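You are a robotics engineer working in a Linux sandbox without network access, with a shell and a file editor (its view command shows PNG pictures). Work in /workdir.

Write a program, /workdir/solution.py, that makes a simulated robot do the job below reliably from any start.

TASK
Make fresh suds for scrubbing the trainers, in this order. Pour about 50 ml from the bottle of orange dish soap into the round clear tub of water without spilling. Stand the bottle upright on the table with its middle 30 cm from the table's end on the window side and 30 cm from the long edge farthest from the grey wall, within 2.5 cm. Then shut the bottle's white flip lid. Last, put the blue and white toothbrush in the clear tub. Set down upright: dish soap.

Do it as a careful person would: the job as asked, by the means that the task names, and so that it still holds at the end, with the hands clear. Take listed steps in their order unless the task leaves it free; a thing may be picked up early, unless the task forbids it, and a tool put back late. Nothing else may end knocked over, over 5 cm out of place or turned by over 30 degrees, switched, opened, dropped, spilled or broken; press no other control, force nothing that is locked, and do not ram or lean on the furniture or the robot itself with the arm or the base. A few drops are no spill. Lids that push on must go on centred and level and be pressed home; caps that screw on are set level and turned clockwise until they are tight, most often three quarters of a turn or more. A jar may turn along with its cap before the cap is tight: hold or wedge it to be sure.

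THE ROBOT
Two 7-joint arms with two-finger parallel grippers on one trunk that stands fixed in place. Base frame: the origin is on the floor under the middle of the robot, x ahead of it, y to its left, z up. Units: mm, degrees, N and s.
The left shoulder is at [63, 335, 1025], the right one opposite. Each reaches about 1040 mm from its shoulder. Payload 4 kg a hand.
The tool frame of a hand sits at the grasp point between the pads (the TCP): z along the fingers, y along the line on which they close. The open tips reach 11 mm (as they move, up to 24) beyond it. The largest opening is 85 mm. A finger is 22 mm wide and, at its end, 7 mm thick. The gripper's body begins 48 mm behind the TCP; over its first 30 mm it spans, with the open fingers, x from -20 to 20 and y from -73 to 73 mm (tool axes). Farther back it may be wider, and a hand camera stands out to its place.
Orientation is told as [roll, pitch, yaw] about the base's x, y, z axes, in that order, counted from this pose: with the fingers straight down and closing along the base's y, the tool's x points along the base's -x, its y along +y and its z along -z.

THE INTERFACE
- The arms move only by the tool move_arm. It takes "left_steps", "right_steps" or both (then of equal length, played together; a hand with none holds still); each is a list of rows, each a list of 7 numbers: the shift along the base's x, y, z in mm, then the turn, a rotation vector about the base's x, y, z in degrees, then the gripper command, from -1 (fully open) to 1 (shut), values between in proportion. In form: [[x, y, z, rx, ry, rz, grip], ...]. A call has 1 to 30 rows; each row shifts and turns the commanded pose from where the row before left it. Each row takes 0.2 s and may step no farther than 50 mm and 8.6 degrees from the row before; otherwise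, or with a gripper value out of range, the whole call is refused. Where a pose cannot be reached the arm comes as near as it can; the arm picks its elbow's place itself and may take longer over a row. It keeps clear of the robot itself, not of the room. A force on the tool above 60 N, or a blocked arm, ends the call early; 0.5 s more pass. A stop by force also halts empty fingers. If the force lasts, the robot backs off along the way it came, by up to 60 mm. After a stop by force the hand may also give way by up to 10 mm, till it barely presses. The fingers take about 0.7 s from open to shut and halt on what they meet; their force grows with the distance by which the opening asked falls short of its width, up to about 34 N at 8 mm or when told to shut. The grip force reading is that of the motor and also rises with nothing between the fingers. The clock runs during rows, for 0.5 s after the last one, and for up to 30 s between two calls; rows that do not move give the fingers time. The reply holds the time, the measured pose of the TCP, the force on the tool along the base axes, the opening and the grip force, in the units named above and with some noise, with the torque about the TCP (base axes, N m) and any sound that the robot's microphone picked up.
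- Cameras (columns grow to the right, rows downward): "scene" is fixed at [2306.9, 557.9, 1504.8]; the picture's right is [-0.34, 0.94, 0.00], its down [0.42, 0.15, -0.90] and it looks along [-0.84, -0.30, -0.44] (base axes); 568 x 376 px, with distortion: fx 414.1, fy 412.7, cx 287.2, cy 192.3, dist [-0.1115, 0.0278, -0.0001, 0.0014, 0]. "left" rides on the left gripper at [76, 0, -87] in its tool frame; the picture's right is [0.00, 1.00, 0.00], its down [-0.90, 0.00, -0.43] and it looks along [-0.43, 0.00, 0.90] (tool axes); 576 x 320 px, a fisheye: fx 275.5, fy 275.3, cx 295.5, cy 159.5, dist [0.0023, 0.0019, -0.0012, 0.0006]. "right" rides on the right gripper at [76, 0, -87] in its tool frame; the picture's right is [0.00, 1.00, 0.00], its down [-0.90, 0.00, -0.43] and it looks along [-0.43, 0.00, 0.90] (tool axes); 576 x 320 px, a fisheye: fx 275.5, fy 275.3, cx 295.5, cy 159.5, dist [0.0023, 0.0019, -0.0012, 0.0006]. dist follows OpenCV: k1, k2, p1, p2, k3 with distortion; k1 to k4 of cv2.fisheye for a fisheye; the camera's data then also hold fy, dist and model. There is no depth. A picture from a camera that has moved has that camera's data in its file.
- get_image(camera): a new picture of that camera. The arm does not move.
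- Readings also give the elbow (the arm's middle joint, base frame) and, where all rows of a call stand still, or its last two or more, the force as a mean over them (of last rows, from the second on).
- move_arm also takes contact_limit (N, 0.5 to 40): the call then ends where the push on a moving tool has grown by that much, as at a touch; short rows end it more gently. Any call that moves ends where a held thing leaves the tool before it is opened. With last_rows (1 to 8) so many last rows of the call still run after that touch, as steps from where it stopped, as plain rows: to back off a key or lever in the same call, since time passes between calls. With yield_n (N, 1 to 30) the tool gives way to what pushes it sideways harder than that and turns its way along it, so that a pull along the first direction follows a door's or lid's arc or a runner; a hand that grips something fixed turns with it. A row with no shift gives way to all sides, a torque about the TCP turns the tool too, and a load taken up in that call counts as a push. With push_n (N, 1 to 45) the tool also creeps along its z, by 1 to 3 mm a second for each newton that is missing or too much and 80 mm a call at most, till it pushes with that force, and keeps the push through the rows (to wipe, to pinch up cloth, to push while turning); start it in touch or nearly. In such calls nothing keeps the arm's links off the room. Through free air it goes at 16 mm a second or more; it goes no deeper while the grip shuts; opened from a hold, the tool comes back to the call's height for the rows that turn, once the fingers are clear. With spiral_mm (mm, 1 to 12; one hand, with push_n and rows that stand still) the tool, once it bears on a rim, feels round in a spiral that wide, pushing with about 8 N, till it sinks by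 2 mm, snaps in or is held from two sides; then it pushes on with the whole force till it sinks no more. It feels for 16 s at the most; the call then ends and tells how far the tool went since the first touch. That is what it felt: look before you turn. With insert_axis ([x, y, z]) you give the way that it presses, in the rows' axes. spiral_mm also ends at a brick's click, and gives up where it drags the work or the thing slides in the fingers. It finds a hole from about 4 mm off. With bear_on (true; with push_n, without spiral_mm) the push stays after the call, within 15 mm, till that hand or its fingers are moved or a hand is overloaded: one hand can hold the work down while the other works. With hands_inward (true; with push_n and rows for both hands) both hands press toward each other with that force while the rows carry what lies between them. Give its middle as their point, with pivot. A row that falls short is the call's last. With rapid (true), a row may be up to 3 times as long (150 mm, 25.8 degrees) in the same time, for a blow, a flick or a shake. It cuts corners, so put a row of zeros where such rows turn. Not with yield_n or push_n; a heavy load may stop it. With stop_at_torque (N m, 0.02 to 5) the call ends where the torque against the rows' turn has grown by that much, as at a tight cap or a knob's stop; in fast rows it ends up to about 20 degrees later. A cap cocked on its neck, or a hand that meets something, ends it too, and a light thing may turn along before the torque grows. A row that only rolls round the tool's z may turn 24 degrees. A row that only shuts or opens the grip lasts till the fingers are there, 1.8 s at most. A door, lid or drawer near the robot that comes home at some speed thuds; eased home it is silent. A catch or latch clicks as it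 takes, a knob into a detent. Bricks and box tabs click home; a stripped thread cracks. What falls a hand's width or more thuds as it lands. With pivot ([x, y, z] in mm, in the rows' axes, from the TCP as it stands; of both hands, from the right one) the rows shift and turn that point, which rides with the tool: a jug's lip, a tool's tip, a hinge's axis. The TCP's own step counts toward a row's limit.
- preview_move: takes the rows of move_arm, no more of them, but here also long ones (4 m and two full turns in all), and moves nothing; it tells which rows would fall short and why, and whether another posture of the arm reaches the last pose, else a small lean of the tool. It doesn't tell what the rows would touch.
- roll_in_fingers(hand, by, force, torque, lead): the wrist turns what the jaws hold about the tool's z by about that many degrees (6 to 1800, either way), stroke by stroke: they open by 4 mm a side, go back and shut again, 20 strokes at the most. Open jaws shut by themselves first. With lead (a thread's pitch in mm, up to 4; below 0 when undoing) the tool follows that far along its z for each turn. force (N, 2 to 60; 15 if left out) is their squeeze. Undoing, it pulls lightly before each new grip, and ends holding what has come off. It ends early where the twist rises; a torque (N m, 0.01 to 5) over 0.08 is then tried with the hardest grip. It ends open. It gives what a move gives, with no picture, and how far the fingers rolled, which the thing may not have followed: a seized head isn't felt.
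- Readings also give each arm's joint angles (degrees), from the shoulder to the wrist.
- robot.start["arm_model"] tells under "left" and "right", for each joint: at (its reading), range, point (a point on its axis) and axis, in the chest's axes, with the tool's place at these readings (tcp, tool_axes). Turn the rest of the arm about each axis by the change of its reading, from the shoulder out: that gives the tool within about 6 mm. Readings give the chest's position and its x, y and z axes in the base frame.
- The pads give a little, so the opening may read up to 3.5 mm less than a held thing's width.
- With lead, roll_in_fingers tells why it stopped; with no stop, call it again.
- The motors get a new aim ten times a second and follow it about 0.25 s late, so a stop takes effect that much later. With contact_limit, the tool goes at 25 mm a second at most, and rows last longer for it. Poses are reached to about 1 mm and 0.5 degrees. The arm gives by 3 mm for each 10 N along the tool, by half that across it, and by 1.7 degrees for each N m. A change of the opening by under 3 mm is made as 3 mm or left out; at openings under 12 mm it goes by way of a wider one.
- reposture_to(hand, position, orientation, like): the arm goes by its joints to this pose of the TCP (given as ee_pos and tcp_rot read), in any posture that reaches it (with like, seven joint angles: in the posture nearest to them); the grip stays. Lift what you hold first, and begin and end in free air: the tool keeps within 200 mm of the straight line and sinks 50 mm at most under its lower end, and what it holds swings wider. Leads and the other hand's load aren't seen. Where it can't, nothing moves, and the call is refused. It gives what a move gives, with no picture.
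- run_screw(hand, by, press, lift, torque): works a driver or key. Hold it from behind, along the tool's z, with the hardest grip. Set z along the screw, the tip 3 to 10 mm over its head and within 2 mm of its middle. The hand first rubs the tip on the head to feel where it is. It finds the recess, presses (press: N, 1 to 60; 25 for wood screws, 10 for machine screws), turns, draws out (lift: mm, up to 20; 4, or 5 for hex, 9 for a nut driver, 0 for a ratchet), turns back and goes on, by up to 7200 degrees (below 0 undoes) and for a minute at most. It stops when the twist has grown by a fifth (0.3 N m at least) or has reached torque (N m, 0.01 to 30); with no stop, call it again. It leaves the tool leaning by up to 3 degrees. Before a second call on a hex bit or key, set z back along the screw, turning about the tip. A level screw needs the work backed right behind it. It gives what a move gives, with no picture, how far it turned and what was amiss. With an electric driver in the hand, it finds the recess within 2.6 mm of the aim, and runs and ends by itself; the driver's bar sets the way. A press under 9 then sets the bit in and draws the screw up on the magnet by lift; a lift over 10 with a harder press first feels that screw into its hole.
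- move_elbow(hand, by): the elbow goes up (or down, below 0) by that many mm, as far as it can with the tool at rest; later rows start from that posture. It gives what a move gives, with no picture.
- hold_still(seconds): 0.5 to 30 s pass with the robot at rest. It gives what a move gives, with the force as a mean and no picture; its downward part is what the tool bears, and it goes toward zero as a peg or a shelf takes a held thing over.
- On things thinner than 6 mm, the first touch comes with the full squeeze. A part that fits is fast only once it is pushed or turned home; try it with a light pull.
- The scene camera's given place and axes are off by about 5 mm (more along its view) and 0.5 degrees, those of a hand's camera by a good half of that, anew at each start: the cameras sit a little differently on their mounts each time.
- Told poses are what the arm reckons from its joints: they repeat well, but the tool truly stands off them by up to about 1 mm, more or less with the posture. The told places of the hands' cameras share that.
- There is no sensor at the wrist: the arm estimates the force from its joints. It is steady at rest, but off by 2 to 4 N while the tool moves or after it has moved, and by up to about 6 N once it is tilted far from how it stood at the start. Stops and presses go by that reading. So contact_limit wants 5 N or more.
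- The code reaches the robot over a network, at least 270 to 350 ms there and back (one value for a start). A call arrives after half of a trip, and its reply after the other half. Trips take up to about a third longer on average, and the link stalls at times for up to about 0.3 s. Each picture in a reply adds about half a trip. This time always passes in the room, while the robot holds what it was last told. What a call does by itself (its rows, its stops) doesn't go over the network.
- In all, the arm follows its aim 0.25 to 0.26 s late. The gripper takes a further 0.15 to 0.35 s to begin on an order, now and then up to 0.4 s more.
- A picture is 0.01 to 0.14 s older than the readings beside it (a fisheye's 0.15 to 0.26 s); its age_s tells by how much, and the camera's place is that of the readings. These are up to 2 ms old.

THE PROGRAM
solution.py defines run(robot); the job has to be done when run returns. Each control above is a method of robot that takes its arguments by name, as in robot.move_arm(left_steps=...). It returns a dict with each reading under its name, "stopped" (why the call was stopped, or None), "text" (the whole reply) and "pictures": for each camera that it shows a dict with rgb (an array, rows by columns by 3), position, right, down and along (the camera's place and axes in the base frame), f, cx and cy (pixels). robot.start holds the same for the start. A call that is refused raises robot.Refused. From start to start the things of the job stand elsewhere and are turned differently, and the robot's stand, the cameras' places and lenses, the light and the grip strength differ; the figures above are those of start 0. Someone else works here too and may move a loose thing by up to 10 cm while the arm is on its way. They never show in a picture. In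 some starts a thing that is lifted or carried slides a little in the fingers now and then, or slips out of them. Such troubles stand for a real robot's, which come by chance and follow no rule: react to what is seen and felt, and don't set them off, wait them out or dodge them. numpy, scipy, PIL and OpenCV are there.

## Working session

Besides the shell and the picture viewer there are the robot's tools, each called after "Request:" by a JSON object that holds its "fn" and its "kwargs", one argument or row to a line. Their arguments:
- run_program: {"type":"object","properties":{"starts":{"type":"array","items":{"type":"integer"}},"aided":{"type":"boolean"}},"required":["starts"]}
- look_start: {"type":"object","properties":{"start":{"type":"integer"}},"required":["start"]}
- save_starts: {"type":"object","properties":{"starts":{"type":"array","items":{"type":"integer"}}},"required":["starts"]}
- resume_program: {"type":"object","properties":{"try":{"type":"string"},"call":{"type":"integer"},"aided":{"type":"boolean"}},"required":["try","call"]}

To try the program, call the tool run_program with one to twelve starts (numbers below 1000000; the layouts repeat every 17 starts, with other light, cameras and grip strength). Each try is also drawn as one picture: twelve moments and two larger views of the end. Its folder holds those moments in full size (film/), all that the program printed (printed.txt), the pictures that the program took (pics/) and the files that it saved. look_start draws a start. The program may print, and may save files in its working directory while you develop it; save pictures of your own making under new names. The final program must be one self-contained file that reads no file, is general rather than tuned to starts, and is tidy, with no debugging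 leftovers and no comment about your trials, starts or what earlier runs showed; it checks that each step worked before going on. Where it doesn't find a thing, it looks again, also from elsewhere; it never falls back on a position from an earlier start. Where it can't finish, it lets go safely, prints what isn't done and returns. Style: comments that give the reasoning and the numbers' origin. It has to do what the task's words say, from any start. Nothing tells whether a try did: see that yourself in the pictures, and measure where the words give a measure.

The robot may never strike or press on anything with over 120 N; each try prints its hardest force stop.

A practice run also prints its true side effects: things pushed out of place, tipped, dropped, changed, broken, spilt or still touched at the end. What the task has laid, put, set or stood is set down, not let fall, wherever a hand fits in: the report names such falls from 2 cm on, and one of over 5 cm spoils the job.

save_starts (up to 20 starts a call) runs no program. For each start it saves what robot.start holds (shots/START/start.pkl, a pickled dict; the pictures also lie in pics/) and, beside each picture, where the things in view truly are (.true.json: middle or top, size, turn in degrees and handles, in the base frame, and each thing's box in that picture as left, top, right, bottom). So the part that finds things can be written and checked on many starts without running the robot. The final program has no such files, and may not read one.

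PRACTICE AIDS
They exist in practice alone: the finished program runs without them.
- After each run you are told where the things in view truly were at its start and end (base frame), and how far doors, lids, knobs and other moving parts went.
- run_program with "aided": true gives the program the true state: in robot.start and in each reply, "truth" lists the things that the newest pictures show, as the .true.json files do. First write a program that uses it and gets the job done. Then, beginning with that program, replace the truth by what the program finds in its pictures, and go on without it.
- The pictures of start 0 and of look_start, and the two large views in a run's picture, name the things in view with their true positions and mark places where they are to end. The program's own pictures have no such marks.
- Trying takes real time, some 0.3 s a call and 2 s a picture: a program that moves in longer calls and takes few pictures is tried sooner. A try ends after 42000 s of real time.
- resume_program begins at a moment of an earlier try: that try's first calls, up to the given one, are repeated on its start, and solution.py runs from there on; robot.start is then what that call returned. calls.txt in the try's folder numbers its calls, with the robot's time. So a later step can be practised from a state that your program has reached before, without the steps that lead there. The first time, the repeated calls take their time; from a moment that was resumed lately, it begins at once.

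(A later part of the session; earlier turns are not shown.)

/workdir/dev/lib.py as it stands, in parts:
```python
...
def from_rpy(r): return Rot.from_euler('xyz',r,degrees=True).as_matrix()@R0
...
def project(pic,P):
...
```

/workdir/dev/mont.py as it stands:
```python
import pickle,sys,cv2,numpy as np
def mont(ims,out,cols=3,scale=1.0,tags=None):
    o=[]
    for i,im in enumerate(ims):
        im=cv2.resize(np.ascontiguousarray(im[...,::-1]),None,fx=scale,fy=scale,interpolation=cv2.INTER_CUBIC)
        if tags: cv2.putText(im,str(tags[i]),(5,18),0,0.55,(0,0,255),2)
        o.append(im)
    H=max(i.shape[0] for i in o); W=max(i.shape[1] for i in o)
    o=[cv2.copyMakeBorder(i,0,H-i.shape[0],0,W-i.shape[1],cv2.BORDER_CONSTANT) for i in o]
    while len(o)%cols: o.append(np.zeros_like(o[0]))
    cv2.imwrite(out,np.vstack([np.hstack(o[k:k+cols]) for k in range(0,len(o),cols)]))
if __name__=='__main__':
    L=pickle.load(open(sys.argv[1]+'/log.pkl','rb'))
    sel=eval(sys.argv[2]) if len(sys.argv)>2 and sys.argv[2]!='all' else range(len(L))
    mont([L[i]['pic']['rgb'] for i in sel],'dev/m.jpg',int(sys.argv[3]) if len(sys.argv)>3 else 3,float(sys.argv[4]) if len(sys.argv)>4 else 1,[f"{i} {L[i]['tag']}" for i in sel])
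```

```bash
cd /workdir; for d in runs/*; do echo $d $(stat -c '%y' $d | cut -c6-19) sol $(stat -c '%y' $d/solution.py | cut -c6-19) calls $(stat -c '%y' $d/calls.txt | cut -c6-19) $(tail -1 $d/calls.txt); done; stat -c '%n %y' dev/e*.py dev/r*.py dev/s*.py shots/0 shots/16 | cut -c1-45; ls -l --time-style=full-iso runs/007_start12 runs/007_start12/pics | cut -c30- | head -30
```

```text
runs/002_start1 12-29 23:00:34 sol 12-29 22:59:55 calls 01-01 00:00:00 21 34.9 s hold_still
runs/003_start12 12-29 23:25:02 sol 12-29 23:03:31 calls 01-01 00:00:00 65 82.9 s get_image
runs/004_start1 12-29 23:29:08 sol 12-29 23:28:53 calls 01-01 00:00:00 1 8.7 s reposture_to
runs/005_start1 12-29 23:32:04 sol 12-29 23:29:43 calls 01-01 00:00:00 51 88.6 s get_image
runs/006_start12 12-30 00:11:46 sol 12-29 23:35:13 calls 01-01 00:00:00 61 127.3 s get_image
runs/007_start12 12-30 03:09:13 sol 12-30 01:17:48 calls 01-01 00:00:00 83 254.4 s move_arm
dev/e1.py 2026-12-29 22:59:37.914167596 +0000
dev/e2.py 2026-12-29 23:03:13.025300350 +0000
dev/e3.py 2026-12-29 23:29:22.317366540 +0000
dev/e4.py 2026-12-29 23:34:48.685380306 +0000
dev/e5.py 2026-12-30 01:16:51.637638562 +0000
dev/r1.py 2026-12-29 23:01:02.477294844 +0000
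dev/r2.py 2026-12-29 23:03:12.437599035 +0000
dev/r3.py 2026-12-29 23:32:34.085374629 +0000
dev/s1.py 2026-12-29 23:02:23.006352999 +0000
dev/s2.py 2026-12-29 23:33:12.637376255 +0000
shots/0 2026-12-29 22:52:51.789274147 +0000
shots/16 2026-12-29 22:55:41.309281297 +0000


692 1970-01-01 00:00:00.000000000 +0000 calls.txt
704 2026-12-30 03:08:16.593920522 +0000 dbg.txt
096 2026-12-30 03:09:13.765922933 +0000 film
516 1970-01-01 00:00:00.000000000 +0000 film.png
544 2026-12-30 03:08:30.509921109 +0000 log.pkl
096 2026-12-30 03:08:16.579901780 +0000 pics
  0 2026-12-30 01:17:48.813640973 +0000 printed.txt
998 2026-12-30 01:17:48.421579855 +0000 solution.py



77 1970-01-01 00:00:00.000000000 +0000 034_left.json
15 1970-01-01 00:00:00.000000000 +0000 034_left.png
75 1970-01-01 00:00:00.000000000 +0000 048_left.json
76 1970-01-01 00:00:00.000000000 +0000 048_left.png
76 1970-01-01 00:00:00.000000000 +0000 056_left.json
85 1970-01-01 00:00:00.000000000 +0000 056_left.png
76 1970-01-01 00:00:00.000000000 +0000 071_left.json
17 1970-01-01 00:00:00.000000000 +0000 071_left.png
77 1970-01-01 00:00:00.000000000 +0000 079_left.json
12 1970-01-01 00:00:00.000000000 +0000 079_left.png
76 1970-01-01 00:00:00.000000000 +0000 093_left.json
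92 1970-01-01 00:00:00.000000000 +0000 093_left.png
76 1970-01-01 00:00:00.000000000 +0000 101_left.json
27 1970-01-01 00:00:00.000000000 +0000 101_left.png
```

View /workdir/dev/m.jpg

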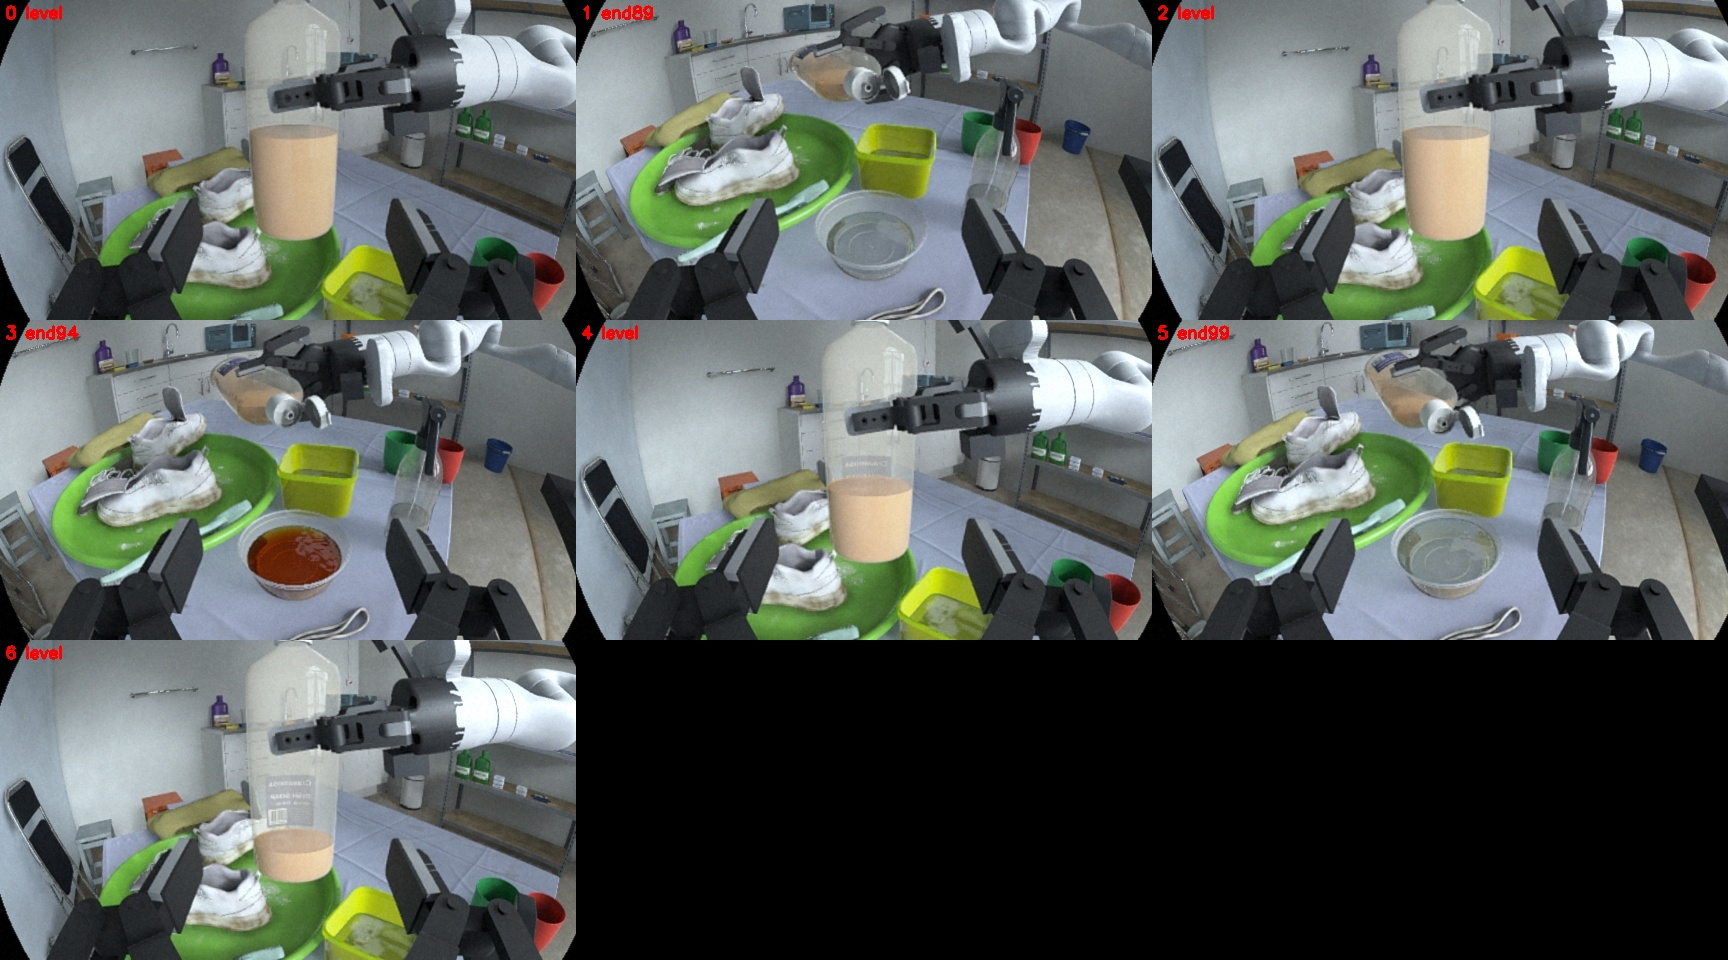

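```bash
cd /workdir
cat > dev/lv.py <<'E'
import sys; sys.path.insert(0,'dev')
from lib import *
from mont import mont
from scipy.ndimage import map_coordinates, gaussian_filter
def frame(l):
    s=l['state']; p=np.array(s['right_ee_pos']); R=from_rpy(s['right_tcp_rot'])
    a=R[:,0]*math.cos(math.radians(10))-R[:,2]*math.sin(math.radians(10)); n=np.cross(R[:,0]*0+a,R[:,1])
    return p+R[:,2]*2-a*145,a,n
ims=[];tags=[]
for run,ids in(('007',[0,2,4,6]),('006',[2,9,10,11,12])):
    L=pickle.load(open(f'runs/{run}_start12/log.pkl','rb'))
    for i in ids:
        pic=L[i]['pic']; o,a,n=frame(L[i]); w=np.cross(a,n); 
        if w@(pic['position']-o)<0: w=-w
        rgb=pic['rgb'].astype(float)+5; f=np.log(rgb[...,0]/rgb[...,2])
        res=[]
        for side in(1,-1):
            h=np.arange(-15,130,.25); prof=0
            for u in np.linspace(-15,15,13):
                P=o+n*u+w*side*26*math.sqrt(1-(u/41)**2)+h[:,None]*a; uv=project(pic,P)
                prof=prof+map_coordinates(f,[uv[:,1],uv[:,0]],order=1)/13
            d=np.gradient(gaussian_filter(prof,3))
            res.append(h[np.argmax(d*(h<20))] if side==1 else h[np.argmin(d*(h>25))])
        u=np.arange(-55,55,.25); P=o+u[:,None]*n+a*22; uv=project(pic,P); d=np.gradient(gaussian_filter(map_coordinates(f,[uv[:,1],uv[:,0]],order=1),3))
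        print(run,i,L[i]['state']['time'],'foot,top',res,res[1]-res[0],'sides',u[np.argmax(d)],u[np.argmin(d)])
# geometric equilibrium
def cavity(step=1.0):
    z,x,y=np.mgrid[2+step/2:250:step,-41.5:42:step,-26.5:27:step]
    A=np.interp(z,[0,5,200,210,222,226,250],[37,41,41,37,17,12,12]); B=np.interp(z,[0,5,200,210,222,226,250],[23,26,26,24,14,12,12])
    m=(x/A)**2+(y/B)**2<1; return x[m],y[m],z[m]
x,y,z=cavity()
for lip in(4,8,12):
    out=[]
    for t in(89.3,90,92,94.2,96,99.4,102):
        t_=math.radians(t); dn=x*math.sin(math.radians(15))+y*math.cos(math.radians(15))
        hgt=(z-250)*math.cos(t_)-(dn-lip)*math.sin(t_); out.append(round((hgt<0).sum()/(math.pi*41*26),1))
    print(lip,out)
E
python3 dev/lv.py
```

```text
007 0 84.0 foot,top [np.float64(8.25), np.float64(97.25)] 89.0 sides -41.75 39.75
007 2 136.3 foot,top [np.float64(8.0), np.float64(96.5)] 88.5 sides 43.75 53.25
007 4 191.7 foot,top [np.float64(8.5), np.float64(80.75)] 72.25 sides 45.0 39.75
007 6 247.1 foot,top [np.float64(9.0), np.float64(42.75)] 33.75 sides -41.25 39.25
006 2 39.6 foot,top [np.float64(10.0), np.float64(112.0)] 102.0 sides 43.5 38.0
006 9 96.1 foot,top [np.float64(9.25), np.float64(121.5)] 112.25 sides 43.5 37.5
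006 10 105.4 foot,top [np.float64(9.25), np.float64(40.5)] 31.25 sides 43.75 38.0
006 11 114.7 foot,top [np.float64(9.25), np.float64(40.75)] 31.5 sides -43.25 37.75
006 12 124.0 foot,top [np.float64(9.25), np.float64(40.5)] 31.25 sides 43.75 38.0
4 [np.float64(96.4), np.float64(87.8), np.float64(64.0), np.float64(40.4), np.float64(25.7), np.float64(12.5), np.float64(7.6)]
8 [np.float64(75.9), np.float64(67.5), np.float64(45.0), np.float64(24.3), np.float64(14.3), np.float64(6.1), np.float64(3.2)]
12 [np.float64(56.3), np.float64(48.4), np.float64(28.0), np.float64(12.0), np.float64(6.5), np.float64(2.2), np.float64(0.9)]
```

```bash
cd /workdir; cat > dev/lv2.py <<'E'
import sys; sys.path.insert(0,'dev')
from lib import *
from mont import mont
def frame(l):
    s=l['state']; p=np.array(s['right_ee_pos']); R=from_rpy(s['right_tcp_rot'])
    a=R[:,0]*math.cos(math.radians(10))-R[:,2]*math.sin(math.radians(10)); n=np.cross(a,R[:,1])
    return p+R[:,2]*2-a*145,a,n
ims=[];tags=[]
for run,ids in(('007',[0,4,6]),('006',[2,9,10,12])):
    L=pickle.load(open(f'runs/{run}_start12/log.pkl','rb'))
    for i in ids:
        pic=L[i]['pic']; o,a,n=frame(L[i]); w=np.cross(a,n)
        if w@(pic['position']-o)<0: w=-w
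        k=2.2
        u,v=np.meshgrid(np.arange(-52,52,1/k),np.arange(130,-10,-1/k))
        P=o+u[...,None]*n+v[...,None]*a+w*(26*np.sqrt(np.clip(1-(u/41)**2,0,1)))[...,None]
        uv=project(pic,P).astype(np.float32); im=cv2.remap(pic['rgb'],uv[...,0],uv[...,1],cv2.INTER_CUBIC)
        for z in range(0,130,10):
            y=int((130-z)*k); cv2.line(im,(105,y),(125,y),(0,0,255),1); cv2.putText(im,str(z),(0,y+4),0,0.35,(0,0,255),1)
        ims.append(im); tags.append(f"{run} {L[i]['state']['time']}")
mont(ims,'dev/m.jpg',7,1,tags)
E
python3 dev/lv2.py
```

```text
(no output)
```

View /workdir/dev/m.jpg

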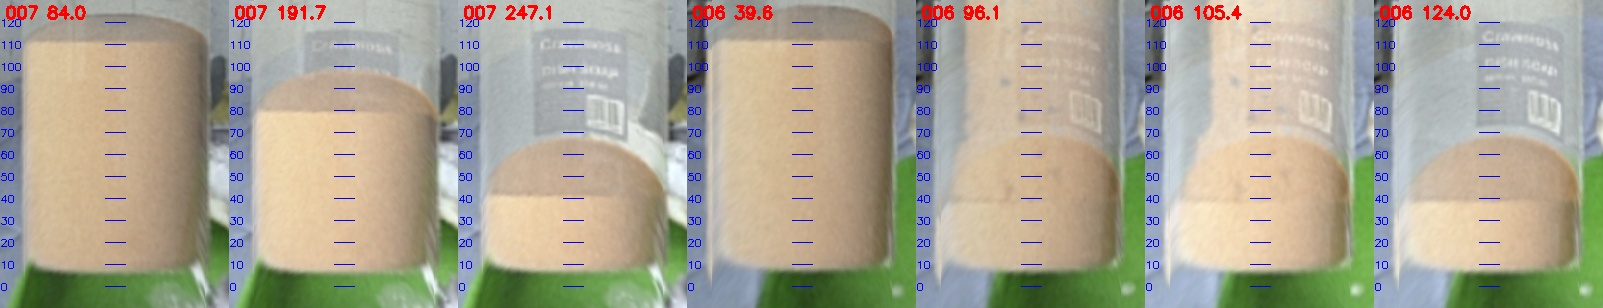

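```bash
cd /workdir; ls; ls dev runs shots; nproc; free -g
```

```text
dev
pics
runs
shots
solution.py
start0
dev:
all_left.jpg
all_right.jpg
all_scene.jpg
big_left.png
big_right.png
big_scene.png
e1.py
e2.py
e3.py
e4.py
e5.py
lib.py
lv.py
lv2.py
m.jpg
mont.py
r1.py
r2.py
r3.py
s1.py
s2.py
tab.py

runs:
002_start1
003_start12
004_start1
005_start1
006_start12
007_start12

shots:
0
1
10
11
12
13
14
15
16
2
3
4
5
6
8
9
2
               total        used        free      shared  buff/cache   available
Mem:               3           0           3           0           0           3
Swap:              0           0           0
```

```bash
cd /workdir; cat dev/lib.py; cat dev/e5.py; cat dev/s2.py
```

```text
import math, pickle, time
import numpy as np, cv2
from scipy.spatial.transform import Rotation as Rot
R0=np.diag([-1.,1.,-1.])
UP=np.array([0,0,1.])
def unit(v):
    v=np.asarray(v,float); return v/np.linalg.norm(v)
def turn(axis,deg): return Rot.from_rotvec(unit(axis)*math.radians(deg)).as_matrix()
def from_rpy(r): return Rot.from_euler('xyz',r,degrees=True).as_matrix()@R0
def to_rpy(R):
    import warnings
    with warnings.catch_warnings():
        warnings.simplefilter('ignore')
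        return Rot.from_matrix(R@R0).as_euler('xyz',degrees=True).tolist()
def hdir(h): return np.array([math.cos(math.radians(h)),math.sin(math.radians(h)),0.])
def aim(heading,dip,cam_up=True):
    z=hdir(heading)*math.cos(math.radians(dip))-UP*math.sin(math.radians(dip))
    x=hdir(heading)*math.sin(math.radians(dip))+UP*math.cos(math.radians(dip))
    if not cam_up: x=-x
    return np.column_stack([x,np.cross(z,x),z])
def project(pic,P):
    P=np.asarray(P,float); d=P-np.asarray(pic['position'])
    x,y,z=d@np.asarray(pic['right']),d@np.asarray(pic['down']),d@np.asarray(pic['along'])
    k=pic['dist']
    if pic['model']=='fisheye':
        r=np.hypot(x,y)+1e-9; t=np.arctan2(r,z); t2=t*t
        s=t*(1+t2*(k[0]+t2*(k[1]+t2*(k[2]+t2*k[3]))))/r
        a,b=x*s,y*s
    else:
        x,y=x/z,y/z; r2=x*x+y*y; s=1+r2*(k[0]+r2*(k[1]+r2*k[4]))
        a=x*s+2*k[2]*x*y+k[3]*(r2+2*x*x); b=y*s+k[2]*(r2+2*y*y)+2*k[3]*x*y
    return np.stack([pic['cx']+pic['f']*a,pic['cy']+pic['fy']*b],-1)
def rays(pic,uv):
    uv=np.asarray(uv,float); a=(uv[...,0]-pic['cx'])/pic['f']; b=(uv[...,1]-pic['cy'])/pic['fy']; k=pic['dist']
    if pic['model']=='fisheye':
        r=np.hypot(a,b)+1e-9; t=r.copy()
        for _ in range(5):
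            t2=t*t; t=r/(1+t2*(k[0]+t2*(k[1]+t2*(k[2]+t2*k[3]))))
        x,y,z=a/r*np.sin(t),b/r*np.sin(t),np.cos(t)
    else:
        x,y=a.copy(),b.copy()
        for _ in range(8):
            r2=x*x+y*y; s=1+r2*(k[0]+r2*(k[1]+r2*k[4]))
            x,y=(a-2*k[2]*x*y-k[3]*(r2+2*x*x))/s,(b-k[2]*(r2+2*y*y)-2*k[3]*x*y)/s
        z=np.ones_like(x)
    d=x[...,None]*np.asarray(pic['right'])+y[...,None]*np.asarray(pic['down'])+z[...,None]*np.asarray(pic['along'])
    return d/np.linalg.norm(d,axis=-1,keepdims=True)
def on_plane(pic,uv,z):
    d=rays(pic,uv); o=np.asarray(pic['position']); return o+d*((z-o[2])/d[...,2])[...,None]
def rodr(a,t):
    c,s=math.cos(t),math.sin(t); x,y,z=a; C=1-c
    return np.array([[c+x*x*C,x*y*C-z*s,x*z*C+y*s],[y*x*C+z*s,c+y*y*C,y*z*C-x*s],[z*x*C-y*s,z*y*C+x*s,c+z*z*C]])
class Kin:
    def __init__(s,start,hand):
        m=start['arm_model'][hand]; c=np.array(start['chest position'])
        s.at=np.array(m['at']); s.lim=np.array(m['range']); s.pt=np.array(m['point'])+c
        s.ax=np.array([unit(a) for a in m['axis']]); s.tcp=np.array(m['tcp'])+c
        s.R=Rot.from_matrix(np.array(m['tool_axes']).T).as_matrix()
    def fk(s,q):
        R=np.eye(3); t=np.zeros(3); P=[];A=[]
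        for i in range(7):
            P.append(R@s.pt[i]+t); A.append(R@s.ax[i])
            Ri=rodr(s.ax[i],math.radians(q[i]-s.at[i]))
            t=t+R@(s.pt[i]-Ri@s.pt[i]); R=R@Ri
        return R@s.tcp+t,R@s.R,np.array(P),np.array(A)
    def ik(s,p,R,q0,n=60,margin=3):
        q=np.array(q0,float)
        for _ in range(n):
            pp,RR,P,A=s.fk(q)
            e=np.r_[p-pp,300*Rot.from_matrix(R@RR.T).as_rotvec()]
            if np.linalg.norm(e)<0.3: return q,True
            J=np.vstack([np.cross(A,pp-P).T,300*A.T])
            dq=np.degrees(J.T@np.linalg.solve(J@J.T+100*np.eye(6),e))
            dq*=min(1,15/np.abs(dq).max())
            q=np.clip(q+dq,s.lim[:,0]+margin,s.lim[:,1]-margin)
        return q,False
def say(*a):
    with open('dbg.txt','a') as f: print(*a,file=f)
def bottle_R(ph,tilt,beta,side,alpha):
    a=hdir(ph)*math.sin(math.radians(tilt))+UP*math.cos(math.radians(tilt))
    n0=hdir(ph-90*side); dn=hdir(ph)*math.cos(math.radians(tilt))-UP*math.sin(math.radians(tilt))
    n=n0*math.cos(math.radians(beta))+dn*math.sin(math.radians(beta))
    z=n*math.cos(math.radians(alpha))-a*math.sin(math.radians(alpha)); x=a*math.cos(math.radians(alpha))+n*math.sin(math.radians(alpha))
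    return a,np.column_stack([x,np.cross(z,x),z])
def look(cam,target):
    cam=np.asarray(cam,float); d=unit(np.asarray(target,float)-cam); h=math.degrees(math.atan2(d[1],d[0])); dip=-math.degrees(math.asin(d[2]))
    R=aim(h,dip-25.5); return cam-R@[76,0,-87],R
def tb(g,name='dish soap bottle'):
    t=truth(g.log[-1],name); say('   truth',name,t and {k:v for k,v in t.items() if k in('centre','yaw','tilt','now','pivot','axis')})
class Rig:
    def __init__(s,robot):
        s.r=robot; s.last=robot.start; s.grip={h:(-1. if robot.start[h+'_width']>80 else 1.) for h in('left','right')}; s.log=[]
    def pose(s,h): return np.array(s.last[h+'_ee_pos']),from_rpy(s.last[h+'_tcp_rot'])
    def take(s,r):
        if 'left_ee_pos' in r: s.last=r
        return r
    def show(s,h,tag=''):
        r=s.last; p,R=s.pose(h)
        say(f"{tag} t={r['time']:.1f} {h} p={p} z={R[:,2].round(3)} F={r[h+'_force']} M={r[h+'_moment']} w={r[h+'_width']} g={r[h+'_gripper_force']} q={r[h+'_joint angles']} stop={r['stopped']}")
    def rows(s,h,rows,**k):
        for i in range(0,len(rows),30):
            r=s.take(s.r.move_arm(**{h+'_steps':[[float(v) for v in x] for x in rows[i:i+30]]},**k))
            if r['stopped']: say('STOP',r['stopped']); break
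        return r
    def go(s,h,p=None,R=None,step=30,ang=6,grip=None,**k):
        p0,Rc=s.pose(h); p=p0 if p is None else np.asarray(p,float); R=Rc if R is None else R
        if grip is not None: s.grip[h]=grip
        rv=Rot.from_matrix(R@Rc.T).as_rotvec(degrees=True); d=p-p0
        n=max(1,math.ceil(max(np.linalg.norm(d)/step,np.linalg.norm(rv)/ang)))
        return s.rows(h,[[*(d/n),*(rv/n),s.grip[h]]]*n,**k)
    def jaw(s,h,g):
        s.grip[h]=g; return s.rows(h,[[0,0,0,0,0,0,g]])
    def post(s,h,p,R,like=None):
        k={} if like is None else {'like':[float(v) for v in like]}
        return s.take(s.r.reposture_to(hand=h,position=[float(v) for v in p],orientation=to_rpy(R),**k))
    def pic(s,c,tag=None):
        r=s.r.get_image(camera=c); p=r['pictures'][c]
        s.log.append(dict(tag=tag,cam=c,pic=p,truth=r.get('truth'),state={k:v for k,v in s.last.items() if k not in('pictures','text','arm_model')}))
        return p
    def save(s,name='log.pkl'): pickle.dump(s.log,open(name,'wb'))
def truth(r,name):
    t=r['truth']; t=t['things'] if isinstance(t,dict) else t
    for x in t:
        if x['name']==name: return x
def weigh(g,robot,tag,s=1.0):
    r=g.take(robot.hold_still(seconds=s)); say('W',tag,r['time'],r['right_mean force'][2],round(tilt_of(g),2)); return r['right_mean force'][2]
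AL=10;G=145
def tilt_of(g):
    R=g.pose('right')[1]; a=R[:,0]*math.cos(math.radians(AL))-R[:,2]*math.sin(math.radians(AL)); return math.degrees(math.acos(a[2]))
def run(robot):
    g=Rig(robot)
    try:
        tub=np.array([703,149,720.]); ph=145; zs=210
        a,Rp=bottle_R(ph,100,15,1,AL); Tp=tub+[0,0,zs]-hdir(ph)*5-a*(254-G)
        a0,Ru=bottle_R(ph,0,0,1,AL); Tu=np.array([Tp[0],Tp[1],1070])
        c=Tu-[0,0,60]
        v0=look(c+hdir(145)*250+[0,0,90],c); vp=look(tub+[-130,230,300],tub+[0,0,150])
        Rt=lambda t: bottle_R(ph,t,15,1,AL)[1]
        def level():
            g.go('right',Tp+[0,0,60],Rt(50)); g.go('right',Tu,Ru); g.go('left',*v0); weigh(g,robot,'up',25); g.pic('left','level'); tb(g)
            g.go('left',*vp); g.go('right',Tp+[0,0,60],Rt(50)); g.go('right',Tp,Rt(75))
        level()
        for t in(89,94,99):
            g.go('right',Tp,Rt(t),ang=8); say('moved',g.last['time'],tilt_of(g))
            f=[]
            for k in range(16):
                f.append(weigh(g,robot,t,0.5))
                if k>4 and f[-1]-f[-3]<0.015: break
            g.pic('left',f'end{t}'); tb(g); tb(g,'dish soap flip lid')
            g.go('right',Tp,Rt(75),ang=8); say('back',g.last['time'])
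            level()
    finally:
        g.save()
import sys; sys.path.insert(0,'dev')
from lib import *
st=pickle.load(open('shots/0/start.pkl','rb')); K=Kin(st,'right')
HAND=np.array([(0,0,z,39) for z in(-115,-145,-175,-205,-235)]+[(0,0,-275,52),(0,0,-310,55)]+[(0,y,-70,27) for y in(-45,0,45)]+[(0,y,-30,20) for y in(-42,42)]+[(0,y,0,15) for y in(-32,32)]+[(81,0,-101,21),(-45,0,-102,24)]+[(56,y,-158,19) for y in(-32,0,32)],float)
def spheres(q,a,G):
    p,R,P,A=K.fk(q); S=[np.c_[p+HAND[:,:3]@R.T,HAND[:,3]]]
    t=np.linspace(0,1,8)[:,None]; S.append(np.c_[P[3]+(P[5]-P[3])*t,np.full(8,48)])
    n=unit(R[:,2]-a*(a@R[:,2]))
    for z in(-15,15):
        h=np.linspace(20,195,8)[:,None]; S.append(np.c_[p+a*(h-G)+n*z,np.full(8,28)])
    S.append([[*(p+a*(240-G)),18],[*(p+a*(270-G)-n*24),20]])
    return np.vstack(S)
def dist_cyl(S,c,r,top):
    dr=np.hypot(S[:,0]-c[0],S[:,1]-c[1])-r; dz=S[:,2]-top
    return (np.where((dr>0)&(dz>0),np.hypot(dr,dz),np.maximum(dr,dz))-S[:,3]).min()
def clear(S,off):
    o=np.array(off); d={}
    d['spr']=min(dist_cyl(S,o+[577,100],34,880),dist_cyl(S,o+[583,72],14,953),dist_cyl(S,o+[576,108],18,953),dist_cyl(S,o+[569,145],14,953))
    d['yel']=dist_cyl(S,o+[751,69],80,808); d['tub']=dist_cyl(S,o+[703,249],70,777); d['tray']=dist_cyl(S,o+[1050,211],255,765); d['shoe']=min(dist_cyl(S,o+[1010,250],130,831),dist_cyl(S,o+[846,319],130,812))
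    return d
if __name__=='__main__':
  seeds=[[0,60,0,50,20,-40,0],[30,60,0,60,0,-30,0]]
  for G,al in[(135,15),(145,10),(160,0)]:
   for zs in(870,910):
    for off in [(100,50),(50,100),(0,0)]:
      res=[]
      for side in(1,-1):
        for ph in (range(90,181,5) if side==1 else range(-110,-20,5)):
          for beta in (0,10,20):
            a,R=bottle_R(ph,100,beta,side,al); p=np.array([703+off[0],249+off[1],zs])-hdir(ph)*10-a*(254-G)
            w=p-R[:,2]*309.5; D=np.linalg.norm(w-[60,-330,1025])
            if D>720 or D<600: continue
            for s in seeds:
                q,ok=K.ik(p,R,s,n=30)
                if ok: break
            if not ok: continue
            d=clear(spheres(q,a,G),off)
            res.append((round(min(d.values())),side,ph,beta,round(D),[round(v) for v in d.values()],q.round().astype(int).tolist()))
      res.sort(key=lambda r:-r[0])
      for sd in(1,-1):
        for r in [r for r in res if r[1]==sd][:1]: print(G,al,zs,off,r)
```

View /workdir/start0/pics/000_scene.png

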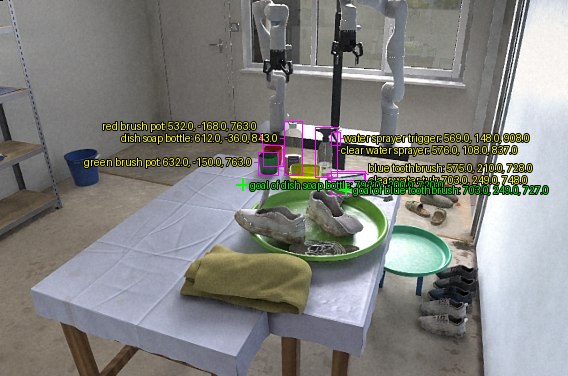

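```bash
cd /workdir; cat dev/e4.py; cat dev/e3.py; cat shots/0/pics/*scene*.true.json 2>/dev/null | head -150; ls shots/0 shots/0/pics
```

```text
def weigh(g,robot,tag,s=1.0):
    r=g.take(robot.hold_still(seconds=s)); say('   W',tag,r['time'],r['right_mean force'],r['right_moment'],r['right_joint angles'])
def roll(g,deg,n=1,wait=0):
    z=g.pose('right')[1][:,2]
    return g.rows('right',[[0,0,0,*(z*deg/n),1.]]*n+[[0,0,0,0,0,0,1.]]*wait)
def run(robot):
    g=Rig(robot)
    try:
        b=np.array(truth(robot.start,'dish soap bottle')['centre']); b[2]=720
        tub=np.array(truth(robot.start,'clear water tub')['centre']); tub[2]=720
        G=145; al=10
        R=aim(108,al); T=b+[0,0,G]-R[:,2]*2
        r=g.post('right',T-R[:,2]*130+[0,0,150],R,like=[-30,50,0,80,110,-90,-50]); g.show('right')
        g.go('right',T-R[:,2]*130+[0,0,20],R); g.show('right'); g.pic('right','pre')
        g.go('right',T,R,step=15); g.show('right')
        g.jaw('right',1.); g.show('right'); g.pic('right','shut'); tb(g)
        g.go('right',T+[0,0,30],R,step=10); g.go('right',T+[0,0,260],R); g.show('right')
        ph=145; zs=210
        a,Rp=bottle_R(ph,100,15,1,al); Tp=tub+[0,0,zs]-hdir(ph)*5-a*(254-G)
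        z=Rp[:,2]
        a0,Ru=bottle_R(ph,0,0,1,al); Tu=np.array([Tp[0],Tp[1],1070])
        g.go('right',[Tu[0],Tu[1],1125],Ru); g.go('right',Tu,Ru); g.show('right')
        c=Tu-[0,0,60]
        views=[look(c+hdir(130)*260+[0,0,110],c),look(c+hdir(115)*230+[0,0,10],c)]
        g.post('left',*views[0],like=[-30,50,-30,100,100,-50,0]); g.show('left'); g.pic('left','v0'); tb(g)
        g.go('left',*views[1]); g.show('left'); g.pic('left','v1'); g.pic('right','up')
        vp=look(tub+[-130,230,300],tub+[0,0,150]); g.go('left',*vp); g.show('left')
        g.go('right',Tp+[0,0,60],turn(z,50)@Rp); g.go('right',Tp,turn(z,30)@Rp); g.show('right'); g.pic('left','ready'); tb(g)
        weigh(g,robot,'70')
        for k in range(2):
            roll(g,-10); weigh(g,robot,'80'); roll(g,10); weigh(g,robot,'70')
        for k in range(3):
            roll(g,-30,2); weigh(g,robot,'100',0.5)
            if k==0: g.pic('left','pour'); tb(g)
            weigh(g,robot,'100',0.5); roll(g,30,2); weigh(g,robot,'70')
            if k==0: weigh(g,robot,'70')
        g.go('right',Tp+[0,0,60],turn(z,50)@Rp); g.go('right',Tu,Ru); g.show('right')
        g.go('left',*views[1]); g.pic('left','v1'); g.pic('right','up'); tb(g)
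        g.go('left',*views[0]); g.pic('left','v0')
        for k in range(3):
            weigh(g,robot,'up',8); g.pic('left','v0')
        g.go('left',*views[1]); g.pic('left','v1'); g.pic('right','up')
    finally:
        g.save()
def run(robot):
    g=Rig(robot)
    try:
        b=np.array(truth(robot.start,'dish soap bottle')['centre']); b[2]=720
        tub=np.array(truth(robot.start,'clear water tub')['centre']); tub[2]=720
        G=115; al=15
        R=aim(30,0)
        g.post('right',[780,-50,1100],R,like=[0,50,0,100,0,-60,0]); g.show('right')
        c=np.array([780,-50,1100.])-R[:,2]*130+[0,0,20]
        p,Rl=look(c+hdir(120)*330+[0,0,60],c-[0,0,60]); g.post('left',p,Rl); g.show('left'); g.pic('left','side')
        g.go('right',None,turn(R[:,2],-90)@R); g.show('right'); g.pic('left','top')
        g.go('right',None,R)
        g.go('left',p+[0,150,50],aim(-40,20)); g.show('left')
        R=aim(72,al); T=b+[0,0,G]-R[:,2]*3
        g.go('right',T-R[:,2]*130+[0,0,150],R); g.show('right')
        g.go('right',T-R[:,2]*130+[0,0,20],R); g.show('right'); g.pic('right','pre'); tb(g)
        g.go('right',T,R,step=15); g.show('right'); g.pic('right','at'); tb(g)
        g.jaw('right',1.); g.show('right'); g.pic('right','shut'); tb(g)
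        # wiggle about vertical while standing
        R2=aim(36,al); T2=b+[0,0,G]-R2[:,2]*3
        g.go('right',T2+[0,0,5],R2,step=15,ang=4); g.show('right'); g.pic('right','turned'); tb(g)
        g.go('right',T2+[0,0,-3],R2,step=3,contact_limit=6); g.show('right')
        g.jaw('right',-1.); g.pic('right','open'); tb(g)
        g.go('right',T,R,step=15,ang=4); g.show('right'); g.pic('right','aligned'); tb(g)
        g.jaw('right',1.); g.show('right'); g.pic('right','shut'); tb(g)
        g.jaw('right',-1.); g.pic('right','open'); tb(g)
        g.go('right',T-R[:,2]*100,R); g.jaw('right',1.)
        g.pic('right','back'); tb(g); tb(g,'dish soap flip lid')
        lid=truth(g.log[-1],'dish soap flip lid'); piv=np.array(lid['pivot']); f=np.cross(UP,lid['axis']); f=unit(f)
        if f@(b-piv)<0: f=-f
        hd=math.degrees(math.atan2(f[1],f[0])); R=aim(hd,10); say(hd)
        tip=piv-f*40+[0,0,33]
        g.go('right',tip-R[:,2]*24-f*40,R); g.show('right')
        p,Rl=look(piv+[-200,200,30],piv); g.go('left',p,Rl); g.show('left'); g.pic('left','lid')
        for k in range(10):
            g.go('right',tip+f*(26+4*k)-R[:,2]*24,R,step=3); g.show('right'); g.pic('left',f'push{k}'); tb(g); tb(g,'dish soap flip lid')
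            t=truth(g.log[-1],'dish soap bottle')
            if t and t['tilt']>3: break
    finally:
        g.save()
{"time_s": 0.0, "things": [{"name": "dish soap bottle", "centre": [612.0, -36.0, 843.0], "size": [84.0, 54.0, 247.0], "yaw": -72.0, "tilt": 0, "foot_top_z": [720.0, 967.0], "box": [284, 121, 302, 175]}, {"name": "clear water tub", "centre": [703.0, 249.0, 748.0], "size": [140.0, 136.0, 57.0], "yaw": -180.0, "tilt": 0, "foot_top_z": [720.0, 777.0], "box": [331, 171, 365, 194]}, {"name": "shoe washing table", "top": [997.0, -15.0, 720.0], "size": [990.0, 950.0], "yaw": -180.0}, {"name": "dish soap flip lid", "centre": [619.0, -57.0, 987.0], "handles": [[619.0, -59.0, 1005.0]], "moves": "turns", "axis": [0.95, 0.31, 0.0], "pivot": [618.0, -54.0, 968.0], "now": 88.0, "shut_open": [0.0, 150.0]}, {"name": "blue toothbrush", "centre": [575.0, 210.0, 728.0], "size": [184.0, 14.0, 16.0], "yaw": -52.0, "tilt": 0, "foot_top_z": [720.0, 737.0], "box": [327, 173, 364, 180]}, {"name": "water sprayer trigger", "centre": [569.0, 148.0, 908.0], "handles": [[568.0, 156.0, 898.0]], "moves": "turns", "axis": [-0.98, -0.17, 0.0], "pivot": [572.0, 133.0, 932.0], "now": -0.0, "shut_open": [0.0, 24.0], "box": [331, 132, 340, 145]}, {"name": "red brush pot", "centre": [532.0, -168.0, 763.0], "size": [94.0, 92.0, 85.0], "yaw": -180.0, "tilt": 0, "foot_top_z": [720.0, 805.0], "box": [263, 145, 283, 166]}, {"name": "green brush pot", "centre": [632.0, -150.0, 763.0], "size": [94.0, 92.0, 85.0], "yaw": -180.0, "tilt": 0, "foot_top_z": [720.0, 805.0], "box": [258, 152, 278, 175]}, {"name": "clear water sprayer", "centre": [576.0, 108.0, 837.0], "size": [98.0, 67.0, 233.0], "yaw": -80.0, "tilt": 0, "foot_top_z": [720.0, 953.0], "box": [315, 127, 337, 177]}]}shots/0:
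pics
start.pkl

shots/0/pics:
000_left.json
000_left.png
000_left.true.json
000_right.json
000_right.png
000_right.true.json
000_scene.json
000_scene.png
000_scene.true.json
```

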